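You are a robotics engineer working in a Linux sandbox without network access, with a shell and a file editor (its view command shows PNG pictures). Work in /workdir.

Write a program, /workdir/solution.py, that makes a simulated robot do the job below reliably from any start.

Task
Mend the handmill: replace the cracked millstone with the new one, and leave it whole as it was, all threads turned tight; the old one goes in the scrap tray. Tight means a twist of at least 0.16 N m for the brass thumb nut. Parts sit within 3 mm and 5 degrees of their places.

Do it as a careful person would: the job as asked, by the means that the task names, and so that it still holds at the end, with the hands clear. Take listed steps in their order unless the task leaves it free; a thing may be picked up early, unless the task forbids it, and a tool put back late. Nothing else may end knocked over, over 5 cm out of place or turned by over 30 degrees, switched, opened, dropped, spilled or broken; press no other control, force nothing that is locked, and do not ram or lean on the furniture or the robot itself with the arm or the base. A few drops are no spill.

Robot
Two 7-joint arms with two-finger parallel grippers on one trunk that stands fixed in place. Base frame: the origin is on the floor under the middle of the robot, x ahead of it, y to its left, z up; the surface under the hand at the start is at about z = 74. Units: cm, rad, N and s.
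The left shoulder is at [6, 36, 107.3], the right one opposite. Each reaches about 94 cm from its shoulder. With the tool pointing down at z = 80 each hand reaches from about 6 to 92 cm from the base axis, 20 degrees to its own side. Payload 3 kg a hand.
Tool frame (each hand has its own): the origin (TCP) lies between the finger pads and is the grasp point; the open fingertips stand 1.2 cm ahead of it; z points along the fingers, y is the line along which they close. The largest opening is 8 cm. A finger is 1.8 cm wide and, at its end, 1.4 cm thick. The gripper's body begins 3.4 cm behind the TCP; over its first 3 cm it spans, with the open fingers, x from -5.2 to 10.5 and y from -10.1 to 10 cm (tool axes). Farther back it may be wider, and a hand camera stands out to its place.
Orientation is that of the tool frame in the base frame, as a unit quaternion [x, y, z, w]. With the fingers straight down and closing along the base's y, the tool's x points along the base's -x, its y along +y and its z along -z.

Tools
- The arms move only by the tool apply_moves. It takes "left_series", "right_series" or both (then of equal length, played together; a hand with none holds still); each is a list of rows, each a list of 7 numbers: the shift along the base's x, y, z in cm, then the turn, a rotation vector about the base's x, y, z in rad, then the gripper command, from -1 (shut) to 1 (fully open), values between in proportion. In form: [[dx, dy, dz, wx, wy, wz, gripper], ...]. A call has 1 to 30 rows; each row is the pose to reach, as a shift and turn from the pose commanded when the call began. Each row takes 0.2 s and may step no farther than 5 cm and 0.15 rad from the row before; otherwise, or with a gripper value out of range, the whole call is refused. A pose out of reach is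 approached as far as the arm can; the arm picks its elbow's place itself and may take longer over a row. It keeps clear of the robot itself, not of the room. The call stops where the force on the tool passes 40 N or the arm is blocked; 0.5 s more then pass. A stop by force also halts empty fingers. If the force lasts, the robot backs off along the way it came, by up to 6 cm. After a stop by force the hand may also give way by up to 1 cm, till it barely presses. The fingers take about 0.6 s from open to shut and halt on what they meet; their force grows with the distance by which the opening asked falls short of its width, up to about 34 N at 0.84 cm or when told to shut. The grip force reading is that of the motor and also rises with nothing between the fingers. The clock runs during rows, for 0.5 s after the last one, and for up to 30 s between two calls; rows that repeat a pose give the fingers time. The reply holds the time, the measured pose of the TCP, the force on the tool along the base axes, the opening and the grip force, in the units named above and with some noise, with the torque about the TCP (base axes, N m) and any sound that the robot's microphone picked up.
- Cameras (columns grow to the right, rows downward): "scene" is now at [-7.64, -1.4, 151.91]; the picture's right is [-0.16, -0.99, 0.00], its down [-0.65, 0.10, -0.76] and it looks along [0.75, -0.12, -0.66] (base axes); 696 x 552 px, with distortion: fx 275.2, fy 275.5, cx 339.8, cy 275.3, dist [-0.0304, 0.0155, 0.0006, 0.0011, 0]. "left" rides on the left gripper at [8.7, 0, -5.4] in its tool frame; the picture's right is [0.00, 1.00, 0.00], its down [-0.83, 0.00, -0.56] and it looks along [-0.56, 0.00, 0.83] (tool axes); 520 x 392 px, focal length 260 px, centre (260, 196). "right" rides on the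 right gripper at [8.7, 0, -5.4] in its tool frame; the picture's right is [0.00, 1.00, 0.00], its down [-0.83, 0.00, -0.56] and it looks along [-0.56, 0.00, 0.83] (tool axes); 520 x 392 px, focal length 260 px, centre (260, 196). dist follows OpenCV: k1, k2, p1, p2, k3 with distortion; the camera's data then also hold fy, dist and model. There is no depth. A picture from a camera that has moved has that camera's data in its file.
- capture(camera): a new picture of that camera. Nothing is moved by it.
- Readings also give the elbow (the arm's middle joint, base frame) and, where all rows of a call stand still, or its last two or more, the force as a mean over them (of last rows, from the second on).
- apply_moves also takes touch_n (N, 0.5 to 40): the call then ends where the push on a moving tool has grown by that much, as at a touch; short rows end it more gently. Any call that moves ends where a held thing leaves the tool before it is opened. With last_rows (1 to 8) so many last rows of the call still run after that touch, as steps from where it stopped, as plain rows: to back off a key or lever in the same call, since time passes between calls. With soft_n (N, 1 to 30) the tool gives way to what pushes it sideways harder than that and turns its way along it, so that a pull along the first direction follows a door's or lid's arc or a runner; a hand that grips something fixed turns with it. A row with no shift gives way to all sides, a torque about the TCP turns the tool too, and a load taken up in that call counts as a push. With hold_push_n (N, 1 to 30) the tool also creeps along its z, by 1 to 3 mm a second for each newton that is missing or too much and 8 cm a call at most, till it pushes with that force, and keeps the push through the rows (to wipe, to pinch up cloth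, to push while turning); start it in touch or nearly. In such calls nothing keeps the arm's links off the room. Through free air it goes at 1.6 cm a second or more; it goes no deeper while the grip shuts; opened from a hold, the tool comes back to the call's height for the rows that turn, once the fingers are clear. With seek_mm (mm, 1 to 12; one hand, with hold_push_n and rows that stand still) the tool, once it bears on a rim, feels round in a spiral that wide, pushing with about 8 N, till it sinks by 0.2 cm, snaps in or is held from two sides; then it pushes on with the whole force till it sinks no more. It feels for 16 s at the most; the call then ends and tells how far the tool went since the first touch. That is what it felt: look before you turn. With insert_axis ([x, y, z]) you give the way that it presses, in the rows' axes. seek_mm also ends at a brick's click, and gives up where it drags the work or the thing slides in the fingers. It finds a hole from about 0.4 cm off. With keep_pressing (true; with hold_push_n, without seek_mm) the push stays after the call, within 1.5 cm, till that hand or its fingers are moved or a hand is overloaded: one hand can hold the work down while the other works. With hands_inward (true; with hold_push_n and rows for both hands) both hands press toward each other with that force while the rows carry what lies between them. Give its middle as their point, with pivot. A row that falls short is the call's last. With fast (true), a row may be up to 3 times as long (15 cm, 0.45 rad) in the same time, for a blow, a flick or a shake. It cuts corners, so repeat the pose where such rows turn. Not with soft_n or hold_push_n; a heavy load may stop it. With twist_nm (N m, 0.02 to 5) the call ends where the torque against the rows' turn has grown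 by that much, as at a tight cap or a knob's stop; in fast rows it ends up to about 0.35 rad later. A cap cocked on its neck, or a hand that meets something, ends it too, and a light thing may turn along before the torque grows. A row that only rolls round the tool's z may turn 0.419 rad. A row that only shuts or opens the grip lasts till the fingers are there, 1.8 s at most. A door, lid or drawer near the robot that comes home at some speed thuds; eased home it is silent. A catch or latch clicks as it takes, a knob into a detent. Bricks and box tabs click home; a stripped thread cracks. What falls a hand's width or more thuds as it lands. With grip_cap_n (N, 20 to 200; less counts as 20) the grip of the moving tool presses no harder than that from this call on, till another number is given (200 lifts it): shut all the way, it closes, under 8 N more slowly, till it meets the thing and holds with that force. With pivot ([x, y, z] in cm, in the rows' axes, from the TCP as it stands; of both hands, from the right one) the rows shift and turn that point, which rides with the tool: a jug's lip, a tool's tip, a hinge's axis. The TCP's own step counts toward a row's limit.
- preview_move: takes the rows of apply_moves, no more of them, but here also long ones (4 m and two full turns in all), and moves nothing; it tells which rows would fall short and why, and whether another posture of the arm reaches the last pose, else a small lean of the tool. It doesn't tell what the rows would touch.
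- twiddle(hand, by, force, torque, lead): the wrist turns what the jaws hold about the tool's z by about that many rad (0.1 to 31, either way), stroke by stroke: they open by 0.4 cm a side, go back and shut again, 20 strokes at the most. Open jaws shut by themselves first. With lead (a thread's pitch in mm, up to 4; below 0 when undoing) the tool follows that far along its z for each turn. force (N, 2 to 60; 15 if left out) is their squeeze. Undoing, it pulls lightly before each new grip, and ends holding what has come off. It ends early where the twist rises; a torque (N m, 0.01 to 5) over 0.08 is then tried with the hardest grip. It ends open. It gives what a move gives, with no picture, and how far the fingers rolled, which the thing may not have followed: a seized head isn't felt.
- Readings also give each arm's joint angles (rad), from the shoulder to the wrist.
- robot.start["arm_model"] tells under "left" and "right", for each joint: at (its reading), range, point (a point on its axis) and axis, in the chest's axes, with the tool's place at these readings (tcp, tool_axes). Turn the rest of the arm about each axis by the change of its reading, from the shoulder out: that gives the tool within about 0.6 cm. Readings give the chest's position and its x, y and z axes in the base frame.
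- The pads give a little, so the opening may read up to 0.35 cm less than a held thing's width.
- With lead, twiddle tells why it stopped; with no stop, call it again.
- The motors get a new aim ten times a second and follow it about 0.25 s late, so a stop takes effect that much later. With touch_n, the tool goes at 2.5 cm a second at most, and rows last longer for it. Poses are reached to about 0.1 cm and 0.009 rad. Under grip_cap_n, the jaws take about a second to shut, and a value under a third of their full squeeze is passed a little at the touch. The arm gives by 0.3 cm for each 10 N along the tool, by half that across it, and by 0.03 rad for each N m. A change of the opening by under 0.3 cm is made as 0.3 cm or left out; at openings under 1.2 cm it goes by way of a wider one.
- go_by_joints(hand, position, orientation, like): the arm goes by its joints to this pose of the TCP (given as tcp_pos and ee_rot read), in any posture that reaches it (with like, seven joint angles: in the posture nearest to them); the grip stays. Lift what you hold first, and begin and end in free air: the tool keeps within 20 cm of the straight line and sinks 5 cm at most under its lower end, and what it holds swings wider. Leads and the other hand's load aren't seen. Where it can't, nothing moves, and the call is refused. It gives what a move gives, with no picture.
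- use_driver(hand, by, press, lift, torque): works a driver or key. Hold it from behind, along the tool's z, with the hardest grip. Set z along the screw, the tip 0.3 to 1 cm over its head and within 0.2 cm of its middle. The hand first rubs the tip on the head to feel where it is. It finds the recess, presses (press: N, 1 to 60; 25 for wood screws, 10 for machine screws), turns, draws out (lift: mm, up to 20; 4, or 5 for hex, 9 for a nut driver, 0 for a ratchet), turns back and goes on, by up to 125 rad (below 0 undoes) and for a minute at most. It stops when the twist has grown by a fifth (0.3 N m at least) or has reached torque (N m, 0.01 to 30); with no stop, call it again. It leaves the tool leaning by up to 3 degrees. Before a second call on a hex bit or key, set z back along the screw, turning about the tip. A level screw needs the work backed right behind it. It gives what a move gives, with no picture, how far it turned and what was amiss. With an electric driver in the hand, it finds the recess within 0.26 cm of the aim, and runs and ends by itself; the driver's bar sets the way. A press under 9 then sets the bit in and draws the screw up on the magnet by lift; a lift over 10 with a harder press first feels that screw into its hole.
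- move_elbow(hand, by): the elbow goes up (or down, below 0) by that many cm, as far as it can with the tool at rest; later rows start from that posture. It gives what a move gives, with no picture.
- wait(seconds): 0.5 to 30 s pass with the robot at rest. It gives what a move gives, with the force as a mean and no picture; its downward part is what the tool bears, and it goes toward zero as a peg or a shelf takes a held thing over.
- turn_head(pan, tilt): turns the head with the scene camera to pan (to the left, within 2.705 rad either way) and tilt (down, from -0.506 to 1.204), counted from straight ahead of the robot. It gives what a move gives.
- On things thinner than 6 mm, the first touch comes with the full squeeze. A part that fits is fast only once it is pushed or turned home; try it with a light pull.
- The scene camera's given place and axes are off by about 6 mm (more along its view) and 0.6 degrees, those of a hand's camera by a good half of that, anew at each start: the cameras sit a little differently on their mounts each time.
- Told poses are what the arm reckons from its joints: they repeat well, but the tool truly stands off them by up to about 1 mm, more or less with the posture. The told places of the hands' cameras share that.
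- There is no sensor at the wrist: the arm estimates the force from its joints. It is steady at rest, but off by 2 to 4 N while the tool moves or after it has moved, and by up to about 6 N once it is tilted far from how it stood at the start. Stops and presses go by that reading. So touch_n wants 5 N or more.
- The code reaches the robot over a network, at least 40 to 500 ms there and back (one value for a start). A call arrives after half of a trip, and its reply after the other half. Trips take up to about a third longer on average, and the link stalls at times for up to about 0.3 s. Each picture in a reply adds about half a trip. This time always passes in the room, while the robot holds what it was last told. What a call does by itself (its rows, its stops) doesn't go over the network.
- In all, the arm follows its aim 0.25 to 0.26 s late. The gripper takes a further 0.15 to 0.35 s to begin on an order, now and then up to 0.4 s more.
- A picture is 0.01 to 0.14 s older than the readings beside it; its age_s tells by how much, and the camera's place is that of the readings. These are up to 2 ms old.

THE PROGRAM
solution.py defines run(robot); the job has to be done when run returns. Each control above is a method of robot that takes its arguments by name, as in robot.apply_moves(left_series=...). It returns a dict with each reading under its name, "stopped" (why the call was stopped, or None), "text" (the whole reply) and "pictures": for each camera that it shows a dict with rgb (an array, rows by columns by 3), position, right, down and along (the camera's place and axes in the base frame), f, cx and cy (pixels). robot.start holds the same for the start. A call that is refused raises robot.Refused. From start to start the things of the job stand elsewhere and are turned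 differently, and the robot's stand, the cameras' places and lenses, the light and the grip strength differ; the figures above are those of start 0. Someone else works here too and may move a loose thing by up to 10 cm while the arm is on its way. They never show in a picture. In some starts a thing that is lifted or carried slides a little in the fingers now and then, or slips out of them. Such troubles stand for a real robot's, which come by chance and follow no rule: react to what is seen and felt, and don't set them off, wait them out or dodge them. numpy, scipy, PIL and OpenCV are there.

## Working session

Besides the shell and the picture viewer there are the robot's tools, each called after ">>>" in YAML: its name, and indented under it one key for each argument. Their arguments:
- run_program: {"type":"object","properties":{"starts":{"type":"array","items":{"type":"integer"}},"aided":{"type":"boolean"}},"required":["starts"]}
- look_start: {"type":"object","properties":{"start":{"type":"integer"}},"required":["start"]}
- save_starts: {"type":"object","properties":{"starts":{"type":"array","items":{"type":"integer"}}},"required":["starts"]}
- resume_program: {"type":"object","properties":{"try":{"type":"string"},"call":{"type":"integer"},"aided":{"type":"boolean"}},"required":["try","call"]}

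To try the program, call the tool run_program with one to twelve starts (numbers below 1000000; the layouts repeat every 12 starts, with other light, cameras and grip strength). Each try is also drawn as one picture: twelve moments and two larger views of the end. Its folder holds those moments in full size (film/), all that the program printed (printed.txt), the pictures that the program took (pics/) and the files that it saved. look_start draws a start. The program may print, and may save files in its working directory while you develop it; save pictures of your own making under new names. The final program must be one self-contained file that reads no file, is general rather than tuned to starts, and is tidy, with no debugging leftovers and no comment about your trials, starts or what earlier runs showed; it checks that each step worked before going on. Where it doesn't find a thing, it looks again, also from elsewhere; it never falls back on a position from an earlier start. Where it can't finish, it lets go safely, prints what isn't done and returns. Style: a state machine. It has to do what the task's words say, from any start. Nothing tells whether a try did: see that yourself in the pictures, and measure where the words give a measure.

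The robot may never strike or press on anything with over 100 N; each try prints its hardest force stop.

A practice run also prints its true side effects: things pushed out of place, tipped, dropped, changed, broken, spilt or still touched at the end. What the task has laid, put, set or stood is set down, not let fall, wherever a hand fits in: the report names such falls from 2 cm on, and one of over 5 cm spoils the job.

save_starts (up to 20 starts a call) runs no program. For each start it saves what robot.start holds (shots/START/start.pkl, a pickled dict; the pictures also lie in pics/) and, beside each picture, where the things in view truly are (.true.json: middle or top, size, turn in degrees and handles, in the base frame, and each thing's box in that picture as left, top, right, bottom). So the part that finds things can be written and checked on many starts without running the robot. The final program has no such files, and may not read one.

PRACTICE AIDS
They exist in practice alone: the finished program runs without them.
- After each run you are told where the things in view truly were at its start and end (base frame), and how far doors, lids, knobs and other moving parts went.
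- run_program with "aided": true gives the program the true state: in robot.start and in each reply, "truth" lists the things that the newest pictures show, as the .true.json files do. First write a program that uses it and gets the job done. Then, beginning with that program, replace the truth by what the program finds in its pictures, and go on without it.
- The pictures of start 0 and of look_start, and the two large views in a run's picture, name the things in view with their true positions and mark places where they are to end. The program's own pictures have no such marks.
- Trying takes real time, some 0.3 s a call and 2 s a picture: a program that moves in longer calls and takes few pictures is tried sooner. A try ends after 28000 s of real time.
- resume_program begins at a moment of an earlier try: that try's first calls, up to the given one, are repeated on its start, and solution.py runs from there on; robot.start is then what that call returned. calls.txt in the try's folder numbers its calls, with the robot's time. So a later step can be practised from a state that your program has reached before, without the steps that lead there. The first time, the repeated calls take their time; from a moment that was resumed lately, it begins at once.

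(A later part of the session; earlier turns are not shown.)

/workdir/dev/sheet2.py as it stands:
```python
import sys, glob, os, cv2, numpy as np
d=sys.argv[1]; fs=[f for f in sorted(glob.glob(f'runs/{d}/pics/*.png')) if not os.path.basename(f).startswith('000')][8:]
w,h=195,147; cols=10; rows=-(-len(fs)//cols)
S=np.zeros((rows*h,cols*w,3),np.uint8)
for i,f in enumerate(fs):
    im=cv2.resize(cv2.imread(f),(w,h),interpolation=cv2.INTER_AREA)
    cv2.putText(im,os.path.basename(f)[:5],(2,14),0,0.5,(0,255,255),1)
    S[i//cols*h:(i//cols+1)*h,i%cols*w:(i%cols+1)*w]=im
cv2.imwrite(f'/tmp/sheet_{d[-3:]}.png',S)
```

>>> run_program:
  starts: [410,411,412,413,414,415,416,417,418,419]

```text
start 410: the program ran to its end; ended at 799 s after 371 calls; force stops 0; side effects: none; picture: runs/035_start410/film.png
truly, at the start (base frame, cm): new millstone middle [65.1, 21.5, 76.2], turned 154.0 degrees; wooden handmill crank middle [73.0, -3.0, 84.9], turned -90.0 degrees; tin handmill hopper middle [73.0, 0.0, 85.8], turned -90.0 degrees; brass thumb nut middle [73.0, 0.0, 89.7], turned -90.0 degrees; cracked millstone middle [73.0, 0.0, 81.2], turned -90.0 degrees; scrap top [76.7, -25.0, 74.4], turned -117.0 degrees; scrap tray middle [76.7, -25.0, 75.3], turned -117.0 degrees
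truly, at the end (base frame, cm): new millstone middle [73.0, 0.0, 81.2], turned 90.0 degrees; wooden handmill crank middle [73.0, -2.9, 84.9], turned -90.0 degrees; tin handmill hopper middle [73.0, -0.1, 85.8], turned -90.0 degrees; brass thumb nut middle [73.0, 0.0, 89.7], turned -7.0 degrees; cracked millstone middle [76.6, -25.4, 76.6], turned -118.0 degrees; scrap top [76.7, -25.0, 74.4], turned -117.0 degrees
The mill is whole and tight with the new stone in it; the cracked one is in the scrap tray.

start 411: the program ran to its end; ended at 574 s after 294 calls; force stops 0; side effects: none; picture: runs/035_start411/film.png
truly, at the start (base frame, cm): new millstone middle [73.0, 25.9, 76.2], turned -154.0 degrees; wooden handmill crank middle [73.0, -3.0, 84.9], turned -90.0 degrees; tin handmill hopper middle [73.0, 0.0, 85.8], turned -90.0 degrees; brass thumb nut middle [73.0, 0.0, 89.7], turned -90.0 degrees; cracked millstone middle [73.0, 0.0, 81.2], turned -90.0 degrees; scrap top [78.0, -21.7, 74.4], turned -87.0 degrees
truly, at the end (base frame, cm): new millstone middle [72.9, 0.0, 81.2], turned -180.0 degrees; wooden handmill crank middle [73.0, -2.9, 84.9], turned -90.0 degrees; tin handmill hopper middle [73.0, 0.0, 85.8], turned -89.0 degrees; brass thumb nut middle [73.0, 0.0, 89.7], turned -60.0 degrees; cracked millstone middle [78.4, -21.8, 76.6], turned -110.0 degrees; scrap top [78.0, -21.7, 74.4], turned -87.0 degrees
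The mill is whole and tight with the new stone in it; the cracked one is in the scrap tray.

start 412: the program ran to its end; ended at 600 s after 299 calls; force stops 0; side effects: none; picture: runs/035_start412/film.png
truly, at the start (base frame, cm): new millstone middle [67.0, 22.8, 76.2], turned -60.0 degrees; wooden handmill crank middle [73.0, -3.0, 84.9], turned -90.0 degrees; tin handmill hopper middle [73.0, 0.0, 85.8], turned -90.0 degrees; brass thumb nut middle [73.0, 0.0, 89.7], turned -90.0 degrees; cracked millstone middle [73.0, 0.0, 81.2], turned -90.0 degrees; scrap top [70.7, -30.1, 74.4], turned -89.0 degrees; scrap tray middle [70.7, -30.1, 75.3], turned -89.0 degrees
truly, at the end (base frame, cm): new millstone middle [73.0, 0.0, 81.2], turned 180.0 degrees; wooden handmill crank middle [73.0, -3.0, 84.9], turned -90.0 degrees; tin handmill hopper middle [73.0, 0.0, 85.8], turned -90.0 degrees; brass thumb nut middle [73.0, 0.0, 89.7], turned -57.0 degrees; cracked millstone middle [70.4, -29.7, 76.6], turned -112.0 degrees; scrap top [70.7, -30.1, 74.4], turned -89.0 degrees; scrap tray middle [70.7, -30.1, 75.3], turned -89.0 degrees
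The mill is whole and tight with the new stone in it; the cracked one is in the scrap tray.

start 413: the program ran to its end; ended at 619 s after 307 calls; force stops 0; side effects: none; picture: runs/035_start413/film.png
truly, at the start (base frame, cm): new millstone middle [78.3, 10.0, 76.2], turned 59.0 degrees; wooden handmill crank middle [73.0, -13.0, 84.9], turned -90.0 degrees; tin handmill hopper middle [73.0, -10.0, 85.8], turned -90.0 degrees; brass thumb nut middle [73.0, -10.0, 89.7], turned -90.0 degrees; cracked millstone middle [73.0, -10.0, 81.2], turned -90.0 degrees; scrap top [73.8, -40.4, 74.4], turned -94.0 degrees; scrap tray middle [73.8, -40.4, 75.3], turned -94.0 degrees
truly, at the end (base frame, cm): new millstone middle [73.0, -10.1, 81.2], turned 0.0 degrees; wooden handmill crank middle [73.1, -13.0, 84.9], turned -90.0 degrees; tin handmill hopper middle [73.1, -10.0, 85.8], turned -92.0 degrees; brass thumb nut middle [73.0, -10.0, 89.7], turned -57.0 degrees; cracked millstone middle [73.9, -40.8, 76.6], turned -116.0 degrees; scrap top [73.8, -40.4, 74.4], turned -94.0 degrees
The mill is whole and tight with the new stone in it; the cracked one is in the scrap tray.

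start 414: the program ran to its end; ended at 650 s after 295 calls; force stops 0; side effects: none; picture: runs/035_start414/film.png
truly, at the start (base frame, cm): new millstone middle [67.4, 32.2, 76.2], turned 50.0 degrees; wooden handmill crank middle [73.0, 7.0, 84.9], turned -90.0 degrees; tin handmill hopper middle [73.0, 10.0, 85.8], turned -90.0 degrees; brass thumb nut middle [73.0, 10.0, 89.7], turned -90.0 degrees; cracked millstone middle [73.0, 10.0, 81.2], turned -90.0 degrees; scrap top [75.0, -16.7, 74.4], turned -71.0 degrees; scrap tray middle [75.0, -16.7, 75.3], turned -71.0 degrees
truly, at the end (base frame, cm): new millstone middle [73.0, 10.0, 81.2], turned 0.0 degrees; wooden handmill crank middle [73.0, 7.0, 84.9], turned -90.0 degrees; tin handmill hopper middle [73.0, 10.0, 85.8], turned -89.0 degrees; brass thumb nut middle [73.0, 10.0, 89.7], turned -45.0 degrees; cracked millstone middle [75.1, -17.0, 76.6], turned -117.0 degrees; scrap top [75.0, -16.7, 74.4], turned -71.0 degrees
The mill is whole and tight with the new stone in it; the cracked one is in the scrap tray.

start 415: the program ran to its end; ended at 642 s after 323 calls; force stops 0; side effects: none; picture: runs/035_start415/film.png
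truly, at the start (base frame, cm): new millstone middle [71.6, 25.9, 76.2], turned -49.0 degrees; wooden handmill crank middle [78.0, 2.0, 84.9], turned -90.0 degrees; tin handmill hopper middle [78.0, 5.0, 85.8], turned -90.0 degrees; brass thumb nut middle [78.0, 5.0, 89.7], turned -90.0 degrees; cracked millstone middle [78.0, 5.0, 81.2], turned -90.0 degrees; scrap top [73.5, -24.5, 74.4], turned -64.0 degrees; scrap tray middle [73.5, -24.5, 75.3], turned -64.0 degrees
truly, at the end (base frame, cm): new millstone middle [78.0, 5.0, 81.2], turned -90.0 degrees; wooden handmill crank middle [78.0, 2.0, 84.9], turned -89.0 degrees; tin handmill hopper middle [78.0, 5.0, 85.8], turned -89.0 degrees; brass thumb nut middle [78.0, 5.0, 89.7], turned -70.0 degrees; cracked millstone middle [73.5, -24.5, 76.6], turned -109.0 degrees; scrap top [73.5, -24.5, 74.4], turned -64.0 degrees; scrap tray middle [73.5, -24.5, 75.3], turned -64.0 degrees
The mill is whole and tight with the new stone in it; the cracked one is in the scrap tray.

start 416: the program ran to its end; ended at 646 s after 298 calls; force stops 0; side effects: none; picture: runs/035_start416/film.png
truly, at the start (base frame, cm): new millstone middle [67.9, 21.0, 76.2], turned 11.0 degrees; wooden handmill crank middle [73.0, -3.0, 84.9], turned -90.0 degrees; tin handmill hopper middle [73.0, 0.0, 85.8], turned -90.0 degrees; brass thumb nut middle [73.0, 0.0, 89.7], turned -90.0 degrees; cracked millstone middle [73.0, 0.0, 81.2], turned -90.0 degrees; scrap top [67.1, -24.6, 74.4], turned -82.0 degrees
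truly, at the end (base frame, cm): new millstone middle [73.0, -0.1, 81.2], turned -90.0 degrees; wooden handmill crank middle [73.0, -3.0, 84.9], turned -90.0 degrees; tin handmill hopper middle [73.0, 0.0, 85.8], turned -90.0 degrees; brass thumb nut middle [73.0, 0.0, 89.7], turned -61.0 degrees; cracked millstone middle [66.8, -24.4, 76.6], turned -105.0 degrees; scrap top [67.1, -24.6, 74.4], turned -82.0 degrees; scrap tray middle [67.1, -24.6, 75.3], turned -82.0 degrees
The mill is whole and tight with the new stone in it; the cracked one is in the scrap tray.

start 417: the program ran to its end; ended at 725 s after 354 calls; force stops 0; side effects: none; picture: runs/035_start417/film.png
truly, at the start (base frame, cm): new millstone middle [67.0, 29.8, 76.2], turned -54.0 degrees; wooden handmill crank middle [73.0, -3.0, 84.9], turned -90.0 degrees; tin handmill hopper middle [73.0, 0.0, 85.8], turned -90.0 degrees; brass thumb nut middle [73.0, 0.0, 89.7], turned -90.0 degrees; cracked millstone middle [73.0, 0.0, 81.2], turned -90.0 degrees; scrap top [82.2, -28.6, 74.4], turned -59.0 degrees; scrap tray middle [82.2, -28.6, 75.3], turned -59.0 degrees
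truly, at the end (base frame, cm): new millstone middle [73.0, 0.0, 81.2], turned -180.0 degrees; wooden handmill crank middle [72.9, -2.9, 84.9], turned -90.0 degrees; tin handmill hopper middle [73.0, 0.0, 85.8], turned -91.0 degrees; brass thumb nut middle [73.0, 0.0, 89.7], turned -86.0 degrees; cracked millstone middle [82.3, -28.7, 76.6], turned -128.0 degrees; scrap top [82.2, -28.6, 74.4], turned -59.0 degrees
The mill is whole and tight with the new stone in it; the cracked one is in the scrap tray.

start 418: the program ran to its end; ended at 628 s after 307 calls; force stops 0; side effects: none; picture: runs/035_start418/film.png
truly, at the start (base frame, cm): new millstone middle [66.0, 25.4, 76.2], turned 84.0 degrees; wooden handmill crank middle [73.0, -3.0, 84.9], turned -90.0 degrees; tin handmill hopper middle [73.0, 0.0, 85.8], turned -90.0 degrees; brass thumb nut middle [73.0, 0.0, 89.7], turned -90.0 degrees; cracked millstone middle [73.0, 0.0, 81.2], turned -90.0 degrees; scrap top [72.1, -27.0, 74.4], turned -61.0 degrees; scrap tray middle [72.1, -27.0, 75.3], turned -61.0 degrees
truly, at the end (base frame, cm): new millstone middle [72.9, 0.0, 81.2], turned 0.0 degrees; wooden handmill crank middle [73.0, -3.0, 84.9], turned -89.0 degrees; tin handmill hopper middle [73.0, 0.0, 85.8], turned -90.0 degrees; brass thumb nut middle [73.0, 0.0, 89.7], turned -54.0 degrees; cracked millstone middle [71.9, -26.8, 76.6], turned -129.0 degrees; scrap top [72.1, -27.0, 74.4], turned -61.0 degrees; scrap tray middle [72.1, -27.0, 75.3], turned -61.0 degrees
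The mill is whole and tight with the new stone in it; the cracked one is in the scrap tray.

start 419: the program ran to its end; ended at 582 s after 291 calls; force stops 0; side effects: none; picture: runs/035_start419/film.png
truly, at the start (base frame, cm): new millstone middle [74.2, 33.2, 76.2], turned 133.0 degrees; wooden handmill crank middle [73.0, 2.0, 84.9], turned -90.0 degrees; tin handmill hopper middle [73.0, 5.0, 85.8], turned -90.0 degrees; brass thumb nut middle [73.0, 5.0, 89.7], turned -90.0 degrees; cracked millstone middle [73.0, 5.0, 81.2], turned -90.0 degrees; scrap top [67.0, -25.4, 74.4], turned -76.0 degrees; scrap tray middle [67.0, -25.4, 75.3], turned -76.0 degrees
truly, at the end (base frame, cm): new millstone middle [73.0, 5.0, 81.2], turned 90.0 degrees; wooden handmill crank middle [72.9, 2.1, 84.9], turned -90.0 degrees; tin handmill hopper middle [73.0, 5.0, 85.8], turned -89.0 degrees; brass thumb nut middle [73.0, 5.0, 89.7], turned -59.0 degrees; cracked millstone middle [66.9, -25.1, 76.6], turned -122.0 degrees; scrap top [67.0, -25.4, 74.4], turned -76.0 degrees; scrap tray middle [67.0, -25.4, 75.3], turned -76.0 degrees
The mill is whole and tight with the new stone in it; the cracked one is in the scrap tray.
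```

```bash
cd /workdir && cmp solution.py runs/035_start410/solution.py && echo final; for s in 410 411 412 413 414 415 416 417 418 419; do d=runs/035_start$s; echo "$s $(awk '{c[$4]++} END{for(k in c) printf "%s=%d ", k, c[k]}' $d/calls.txt)"; done; for s in 410 415 417; do python3 dev/sheet2.py 035_start$s; done
```

```text
final
410 preview_move=23 twiddle=2 apply_moves=262 go_by_joints=14 capture=70 
411 preview_move=9 twiddle=2 apply_moves=219 go_by_joints=10 capture=54 
412 preview_move=10 twiddle=2 apply_moves=223 go_by_joints=10 capture=54 
413 preview_move=9 twiddle=2 apply_moves=231 go_by_joints=9 capture=56 
414 preview_move=11 twiddle=2 apply_moves=217 go_by_joints=11 capture=54 
415 preview_move=9 twiddle=2 apply_moves=239 go_by_joints=12 capture=61 
416 preview_move=11 twiddle=2 apply_moves=221 go_by_joints=10 capture=54 
417 preview_move=12 twiddle=2 apply_moves=264 go_by_joints=12 capture=64 
418 preview_move=10 twiddle=2 apply_moves=231 go_by_joints=10 capture=54 
419 preview_move=9 twiddle=2 apply_moves=215 go_by_joints=11 capture=54 
```

View /tmp/sheet_410.png

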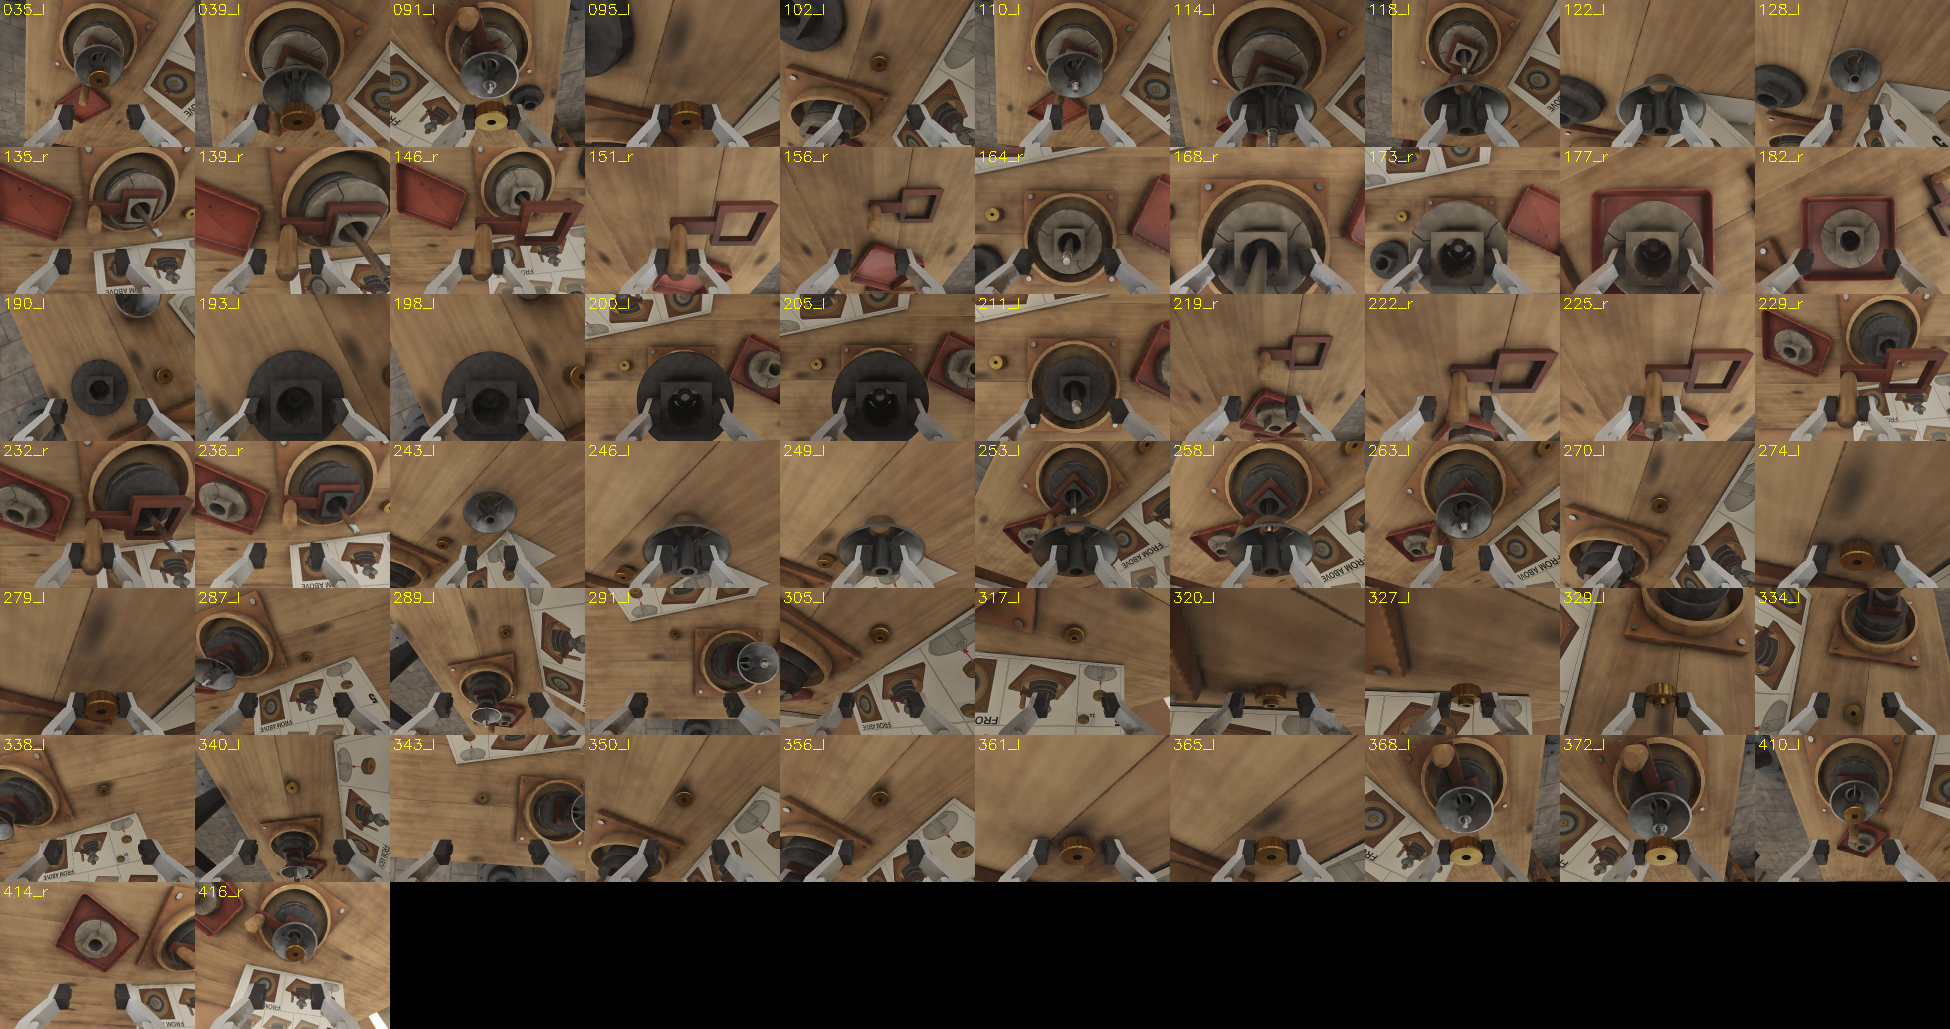

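View /tmp/sheet_415.png

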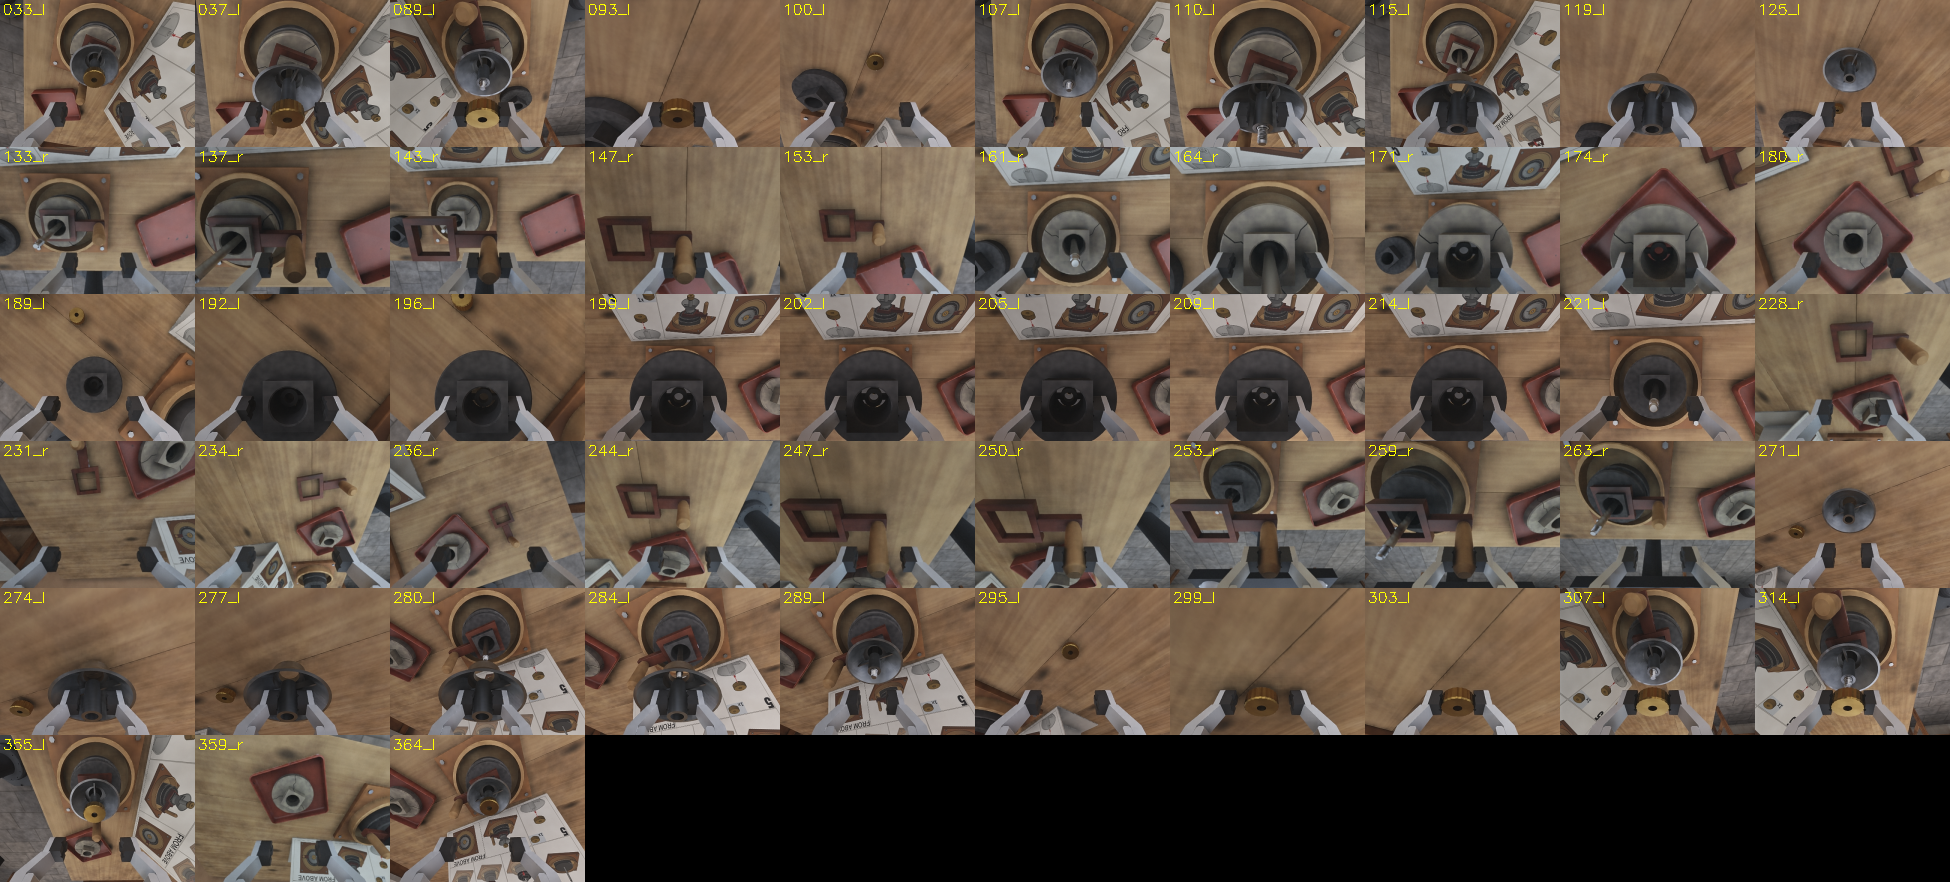

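View /tmp/sheet_417.png

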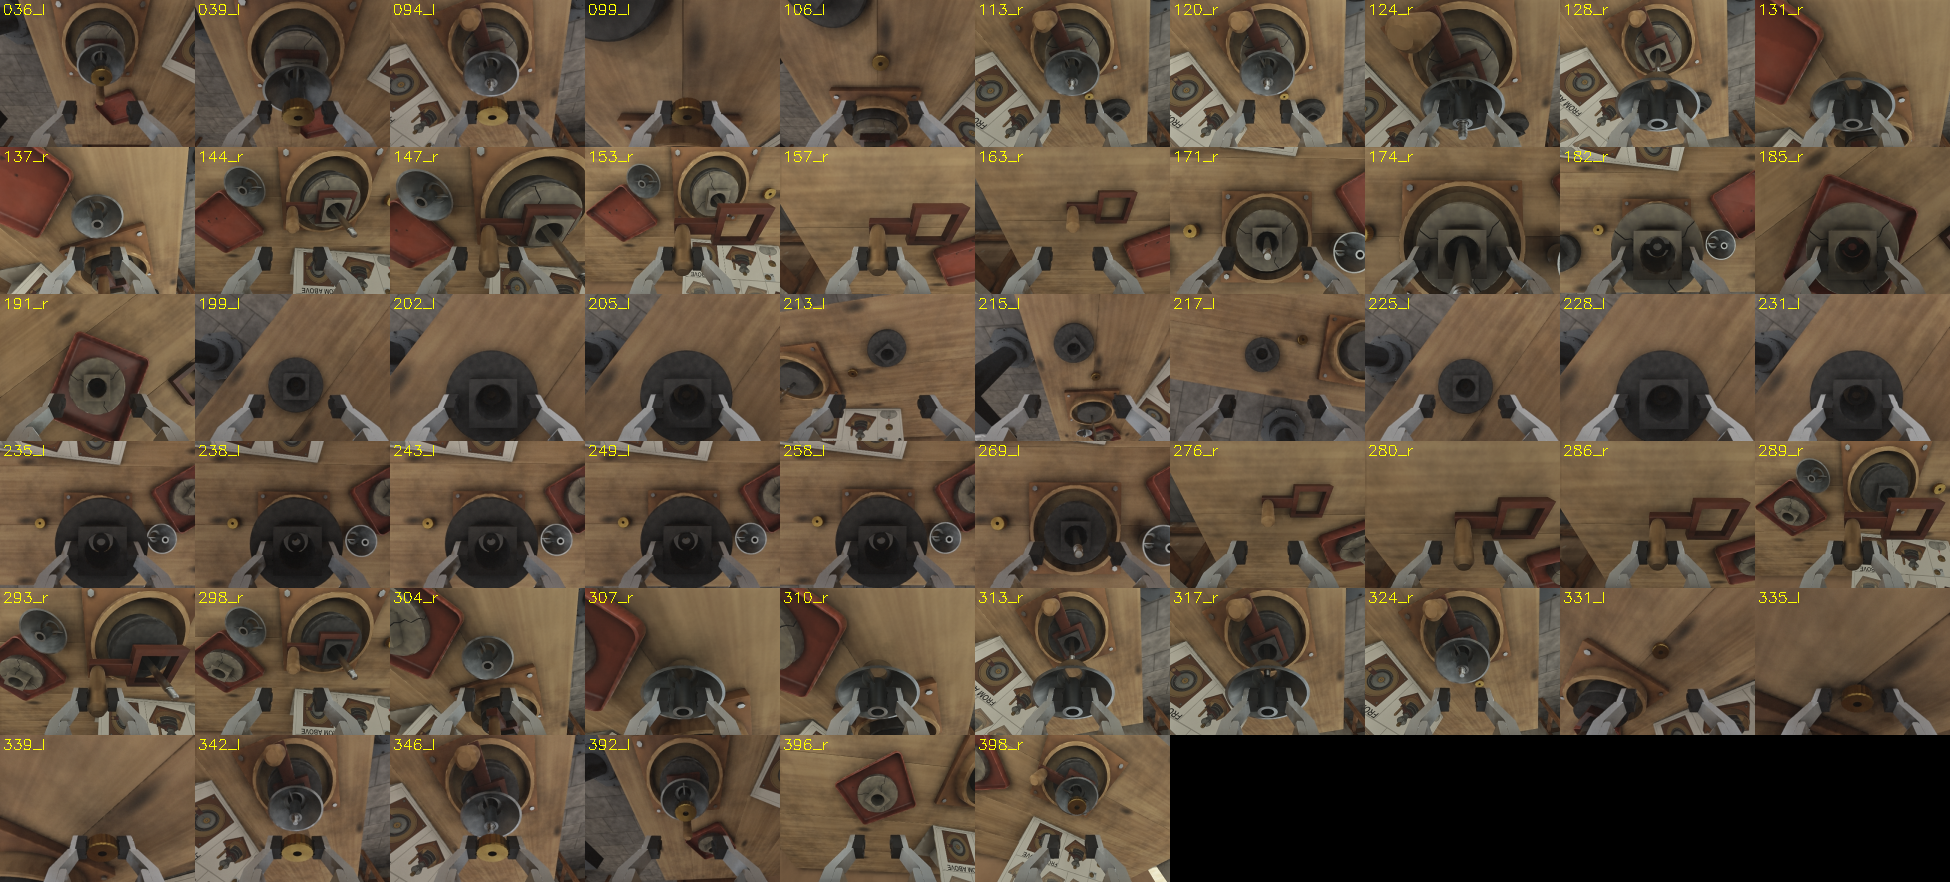

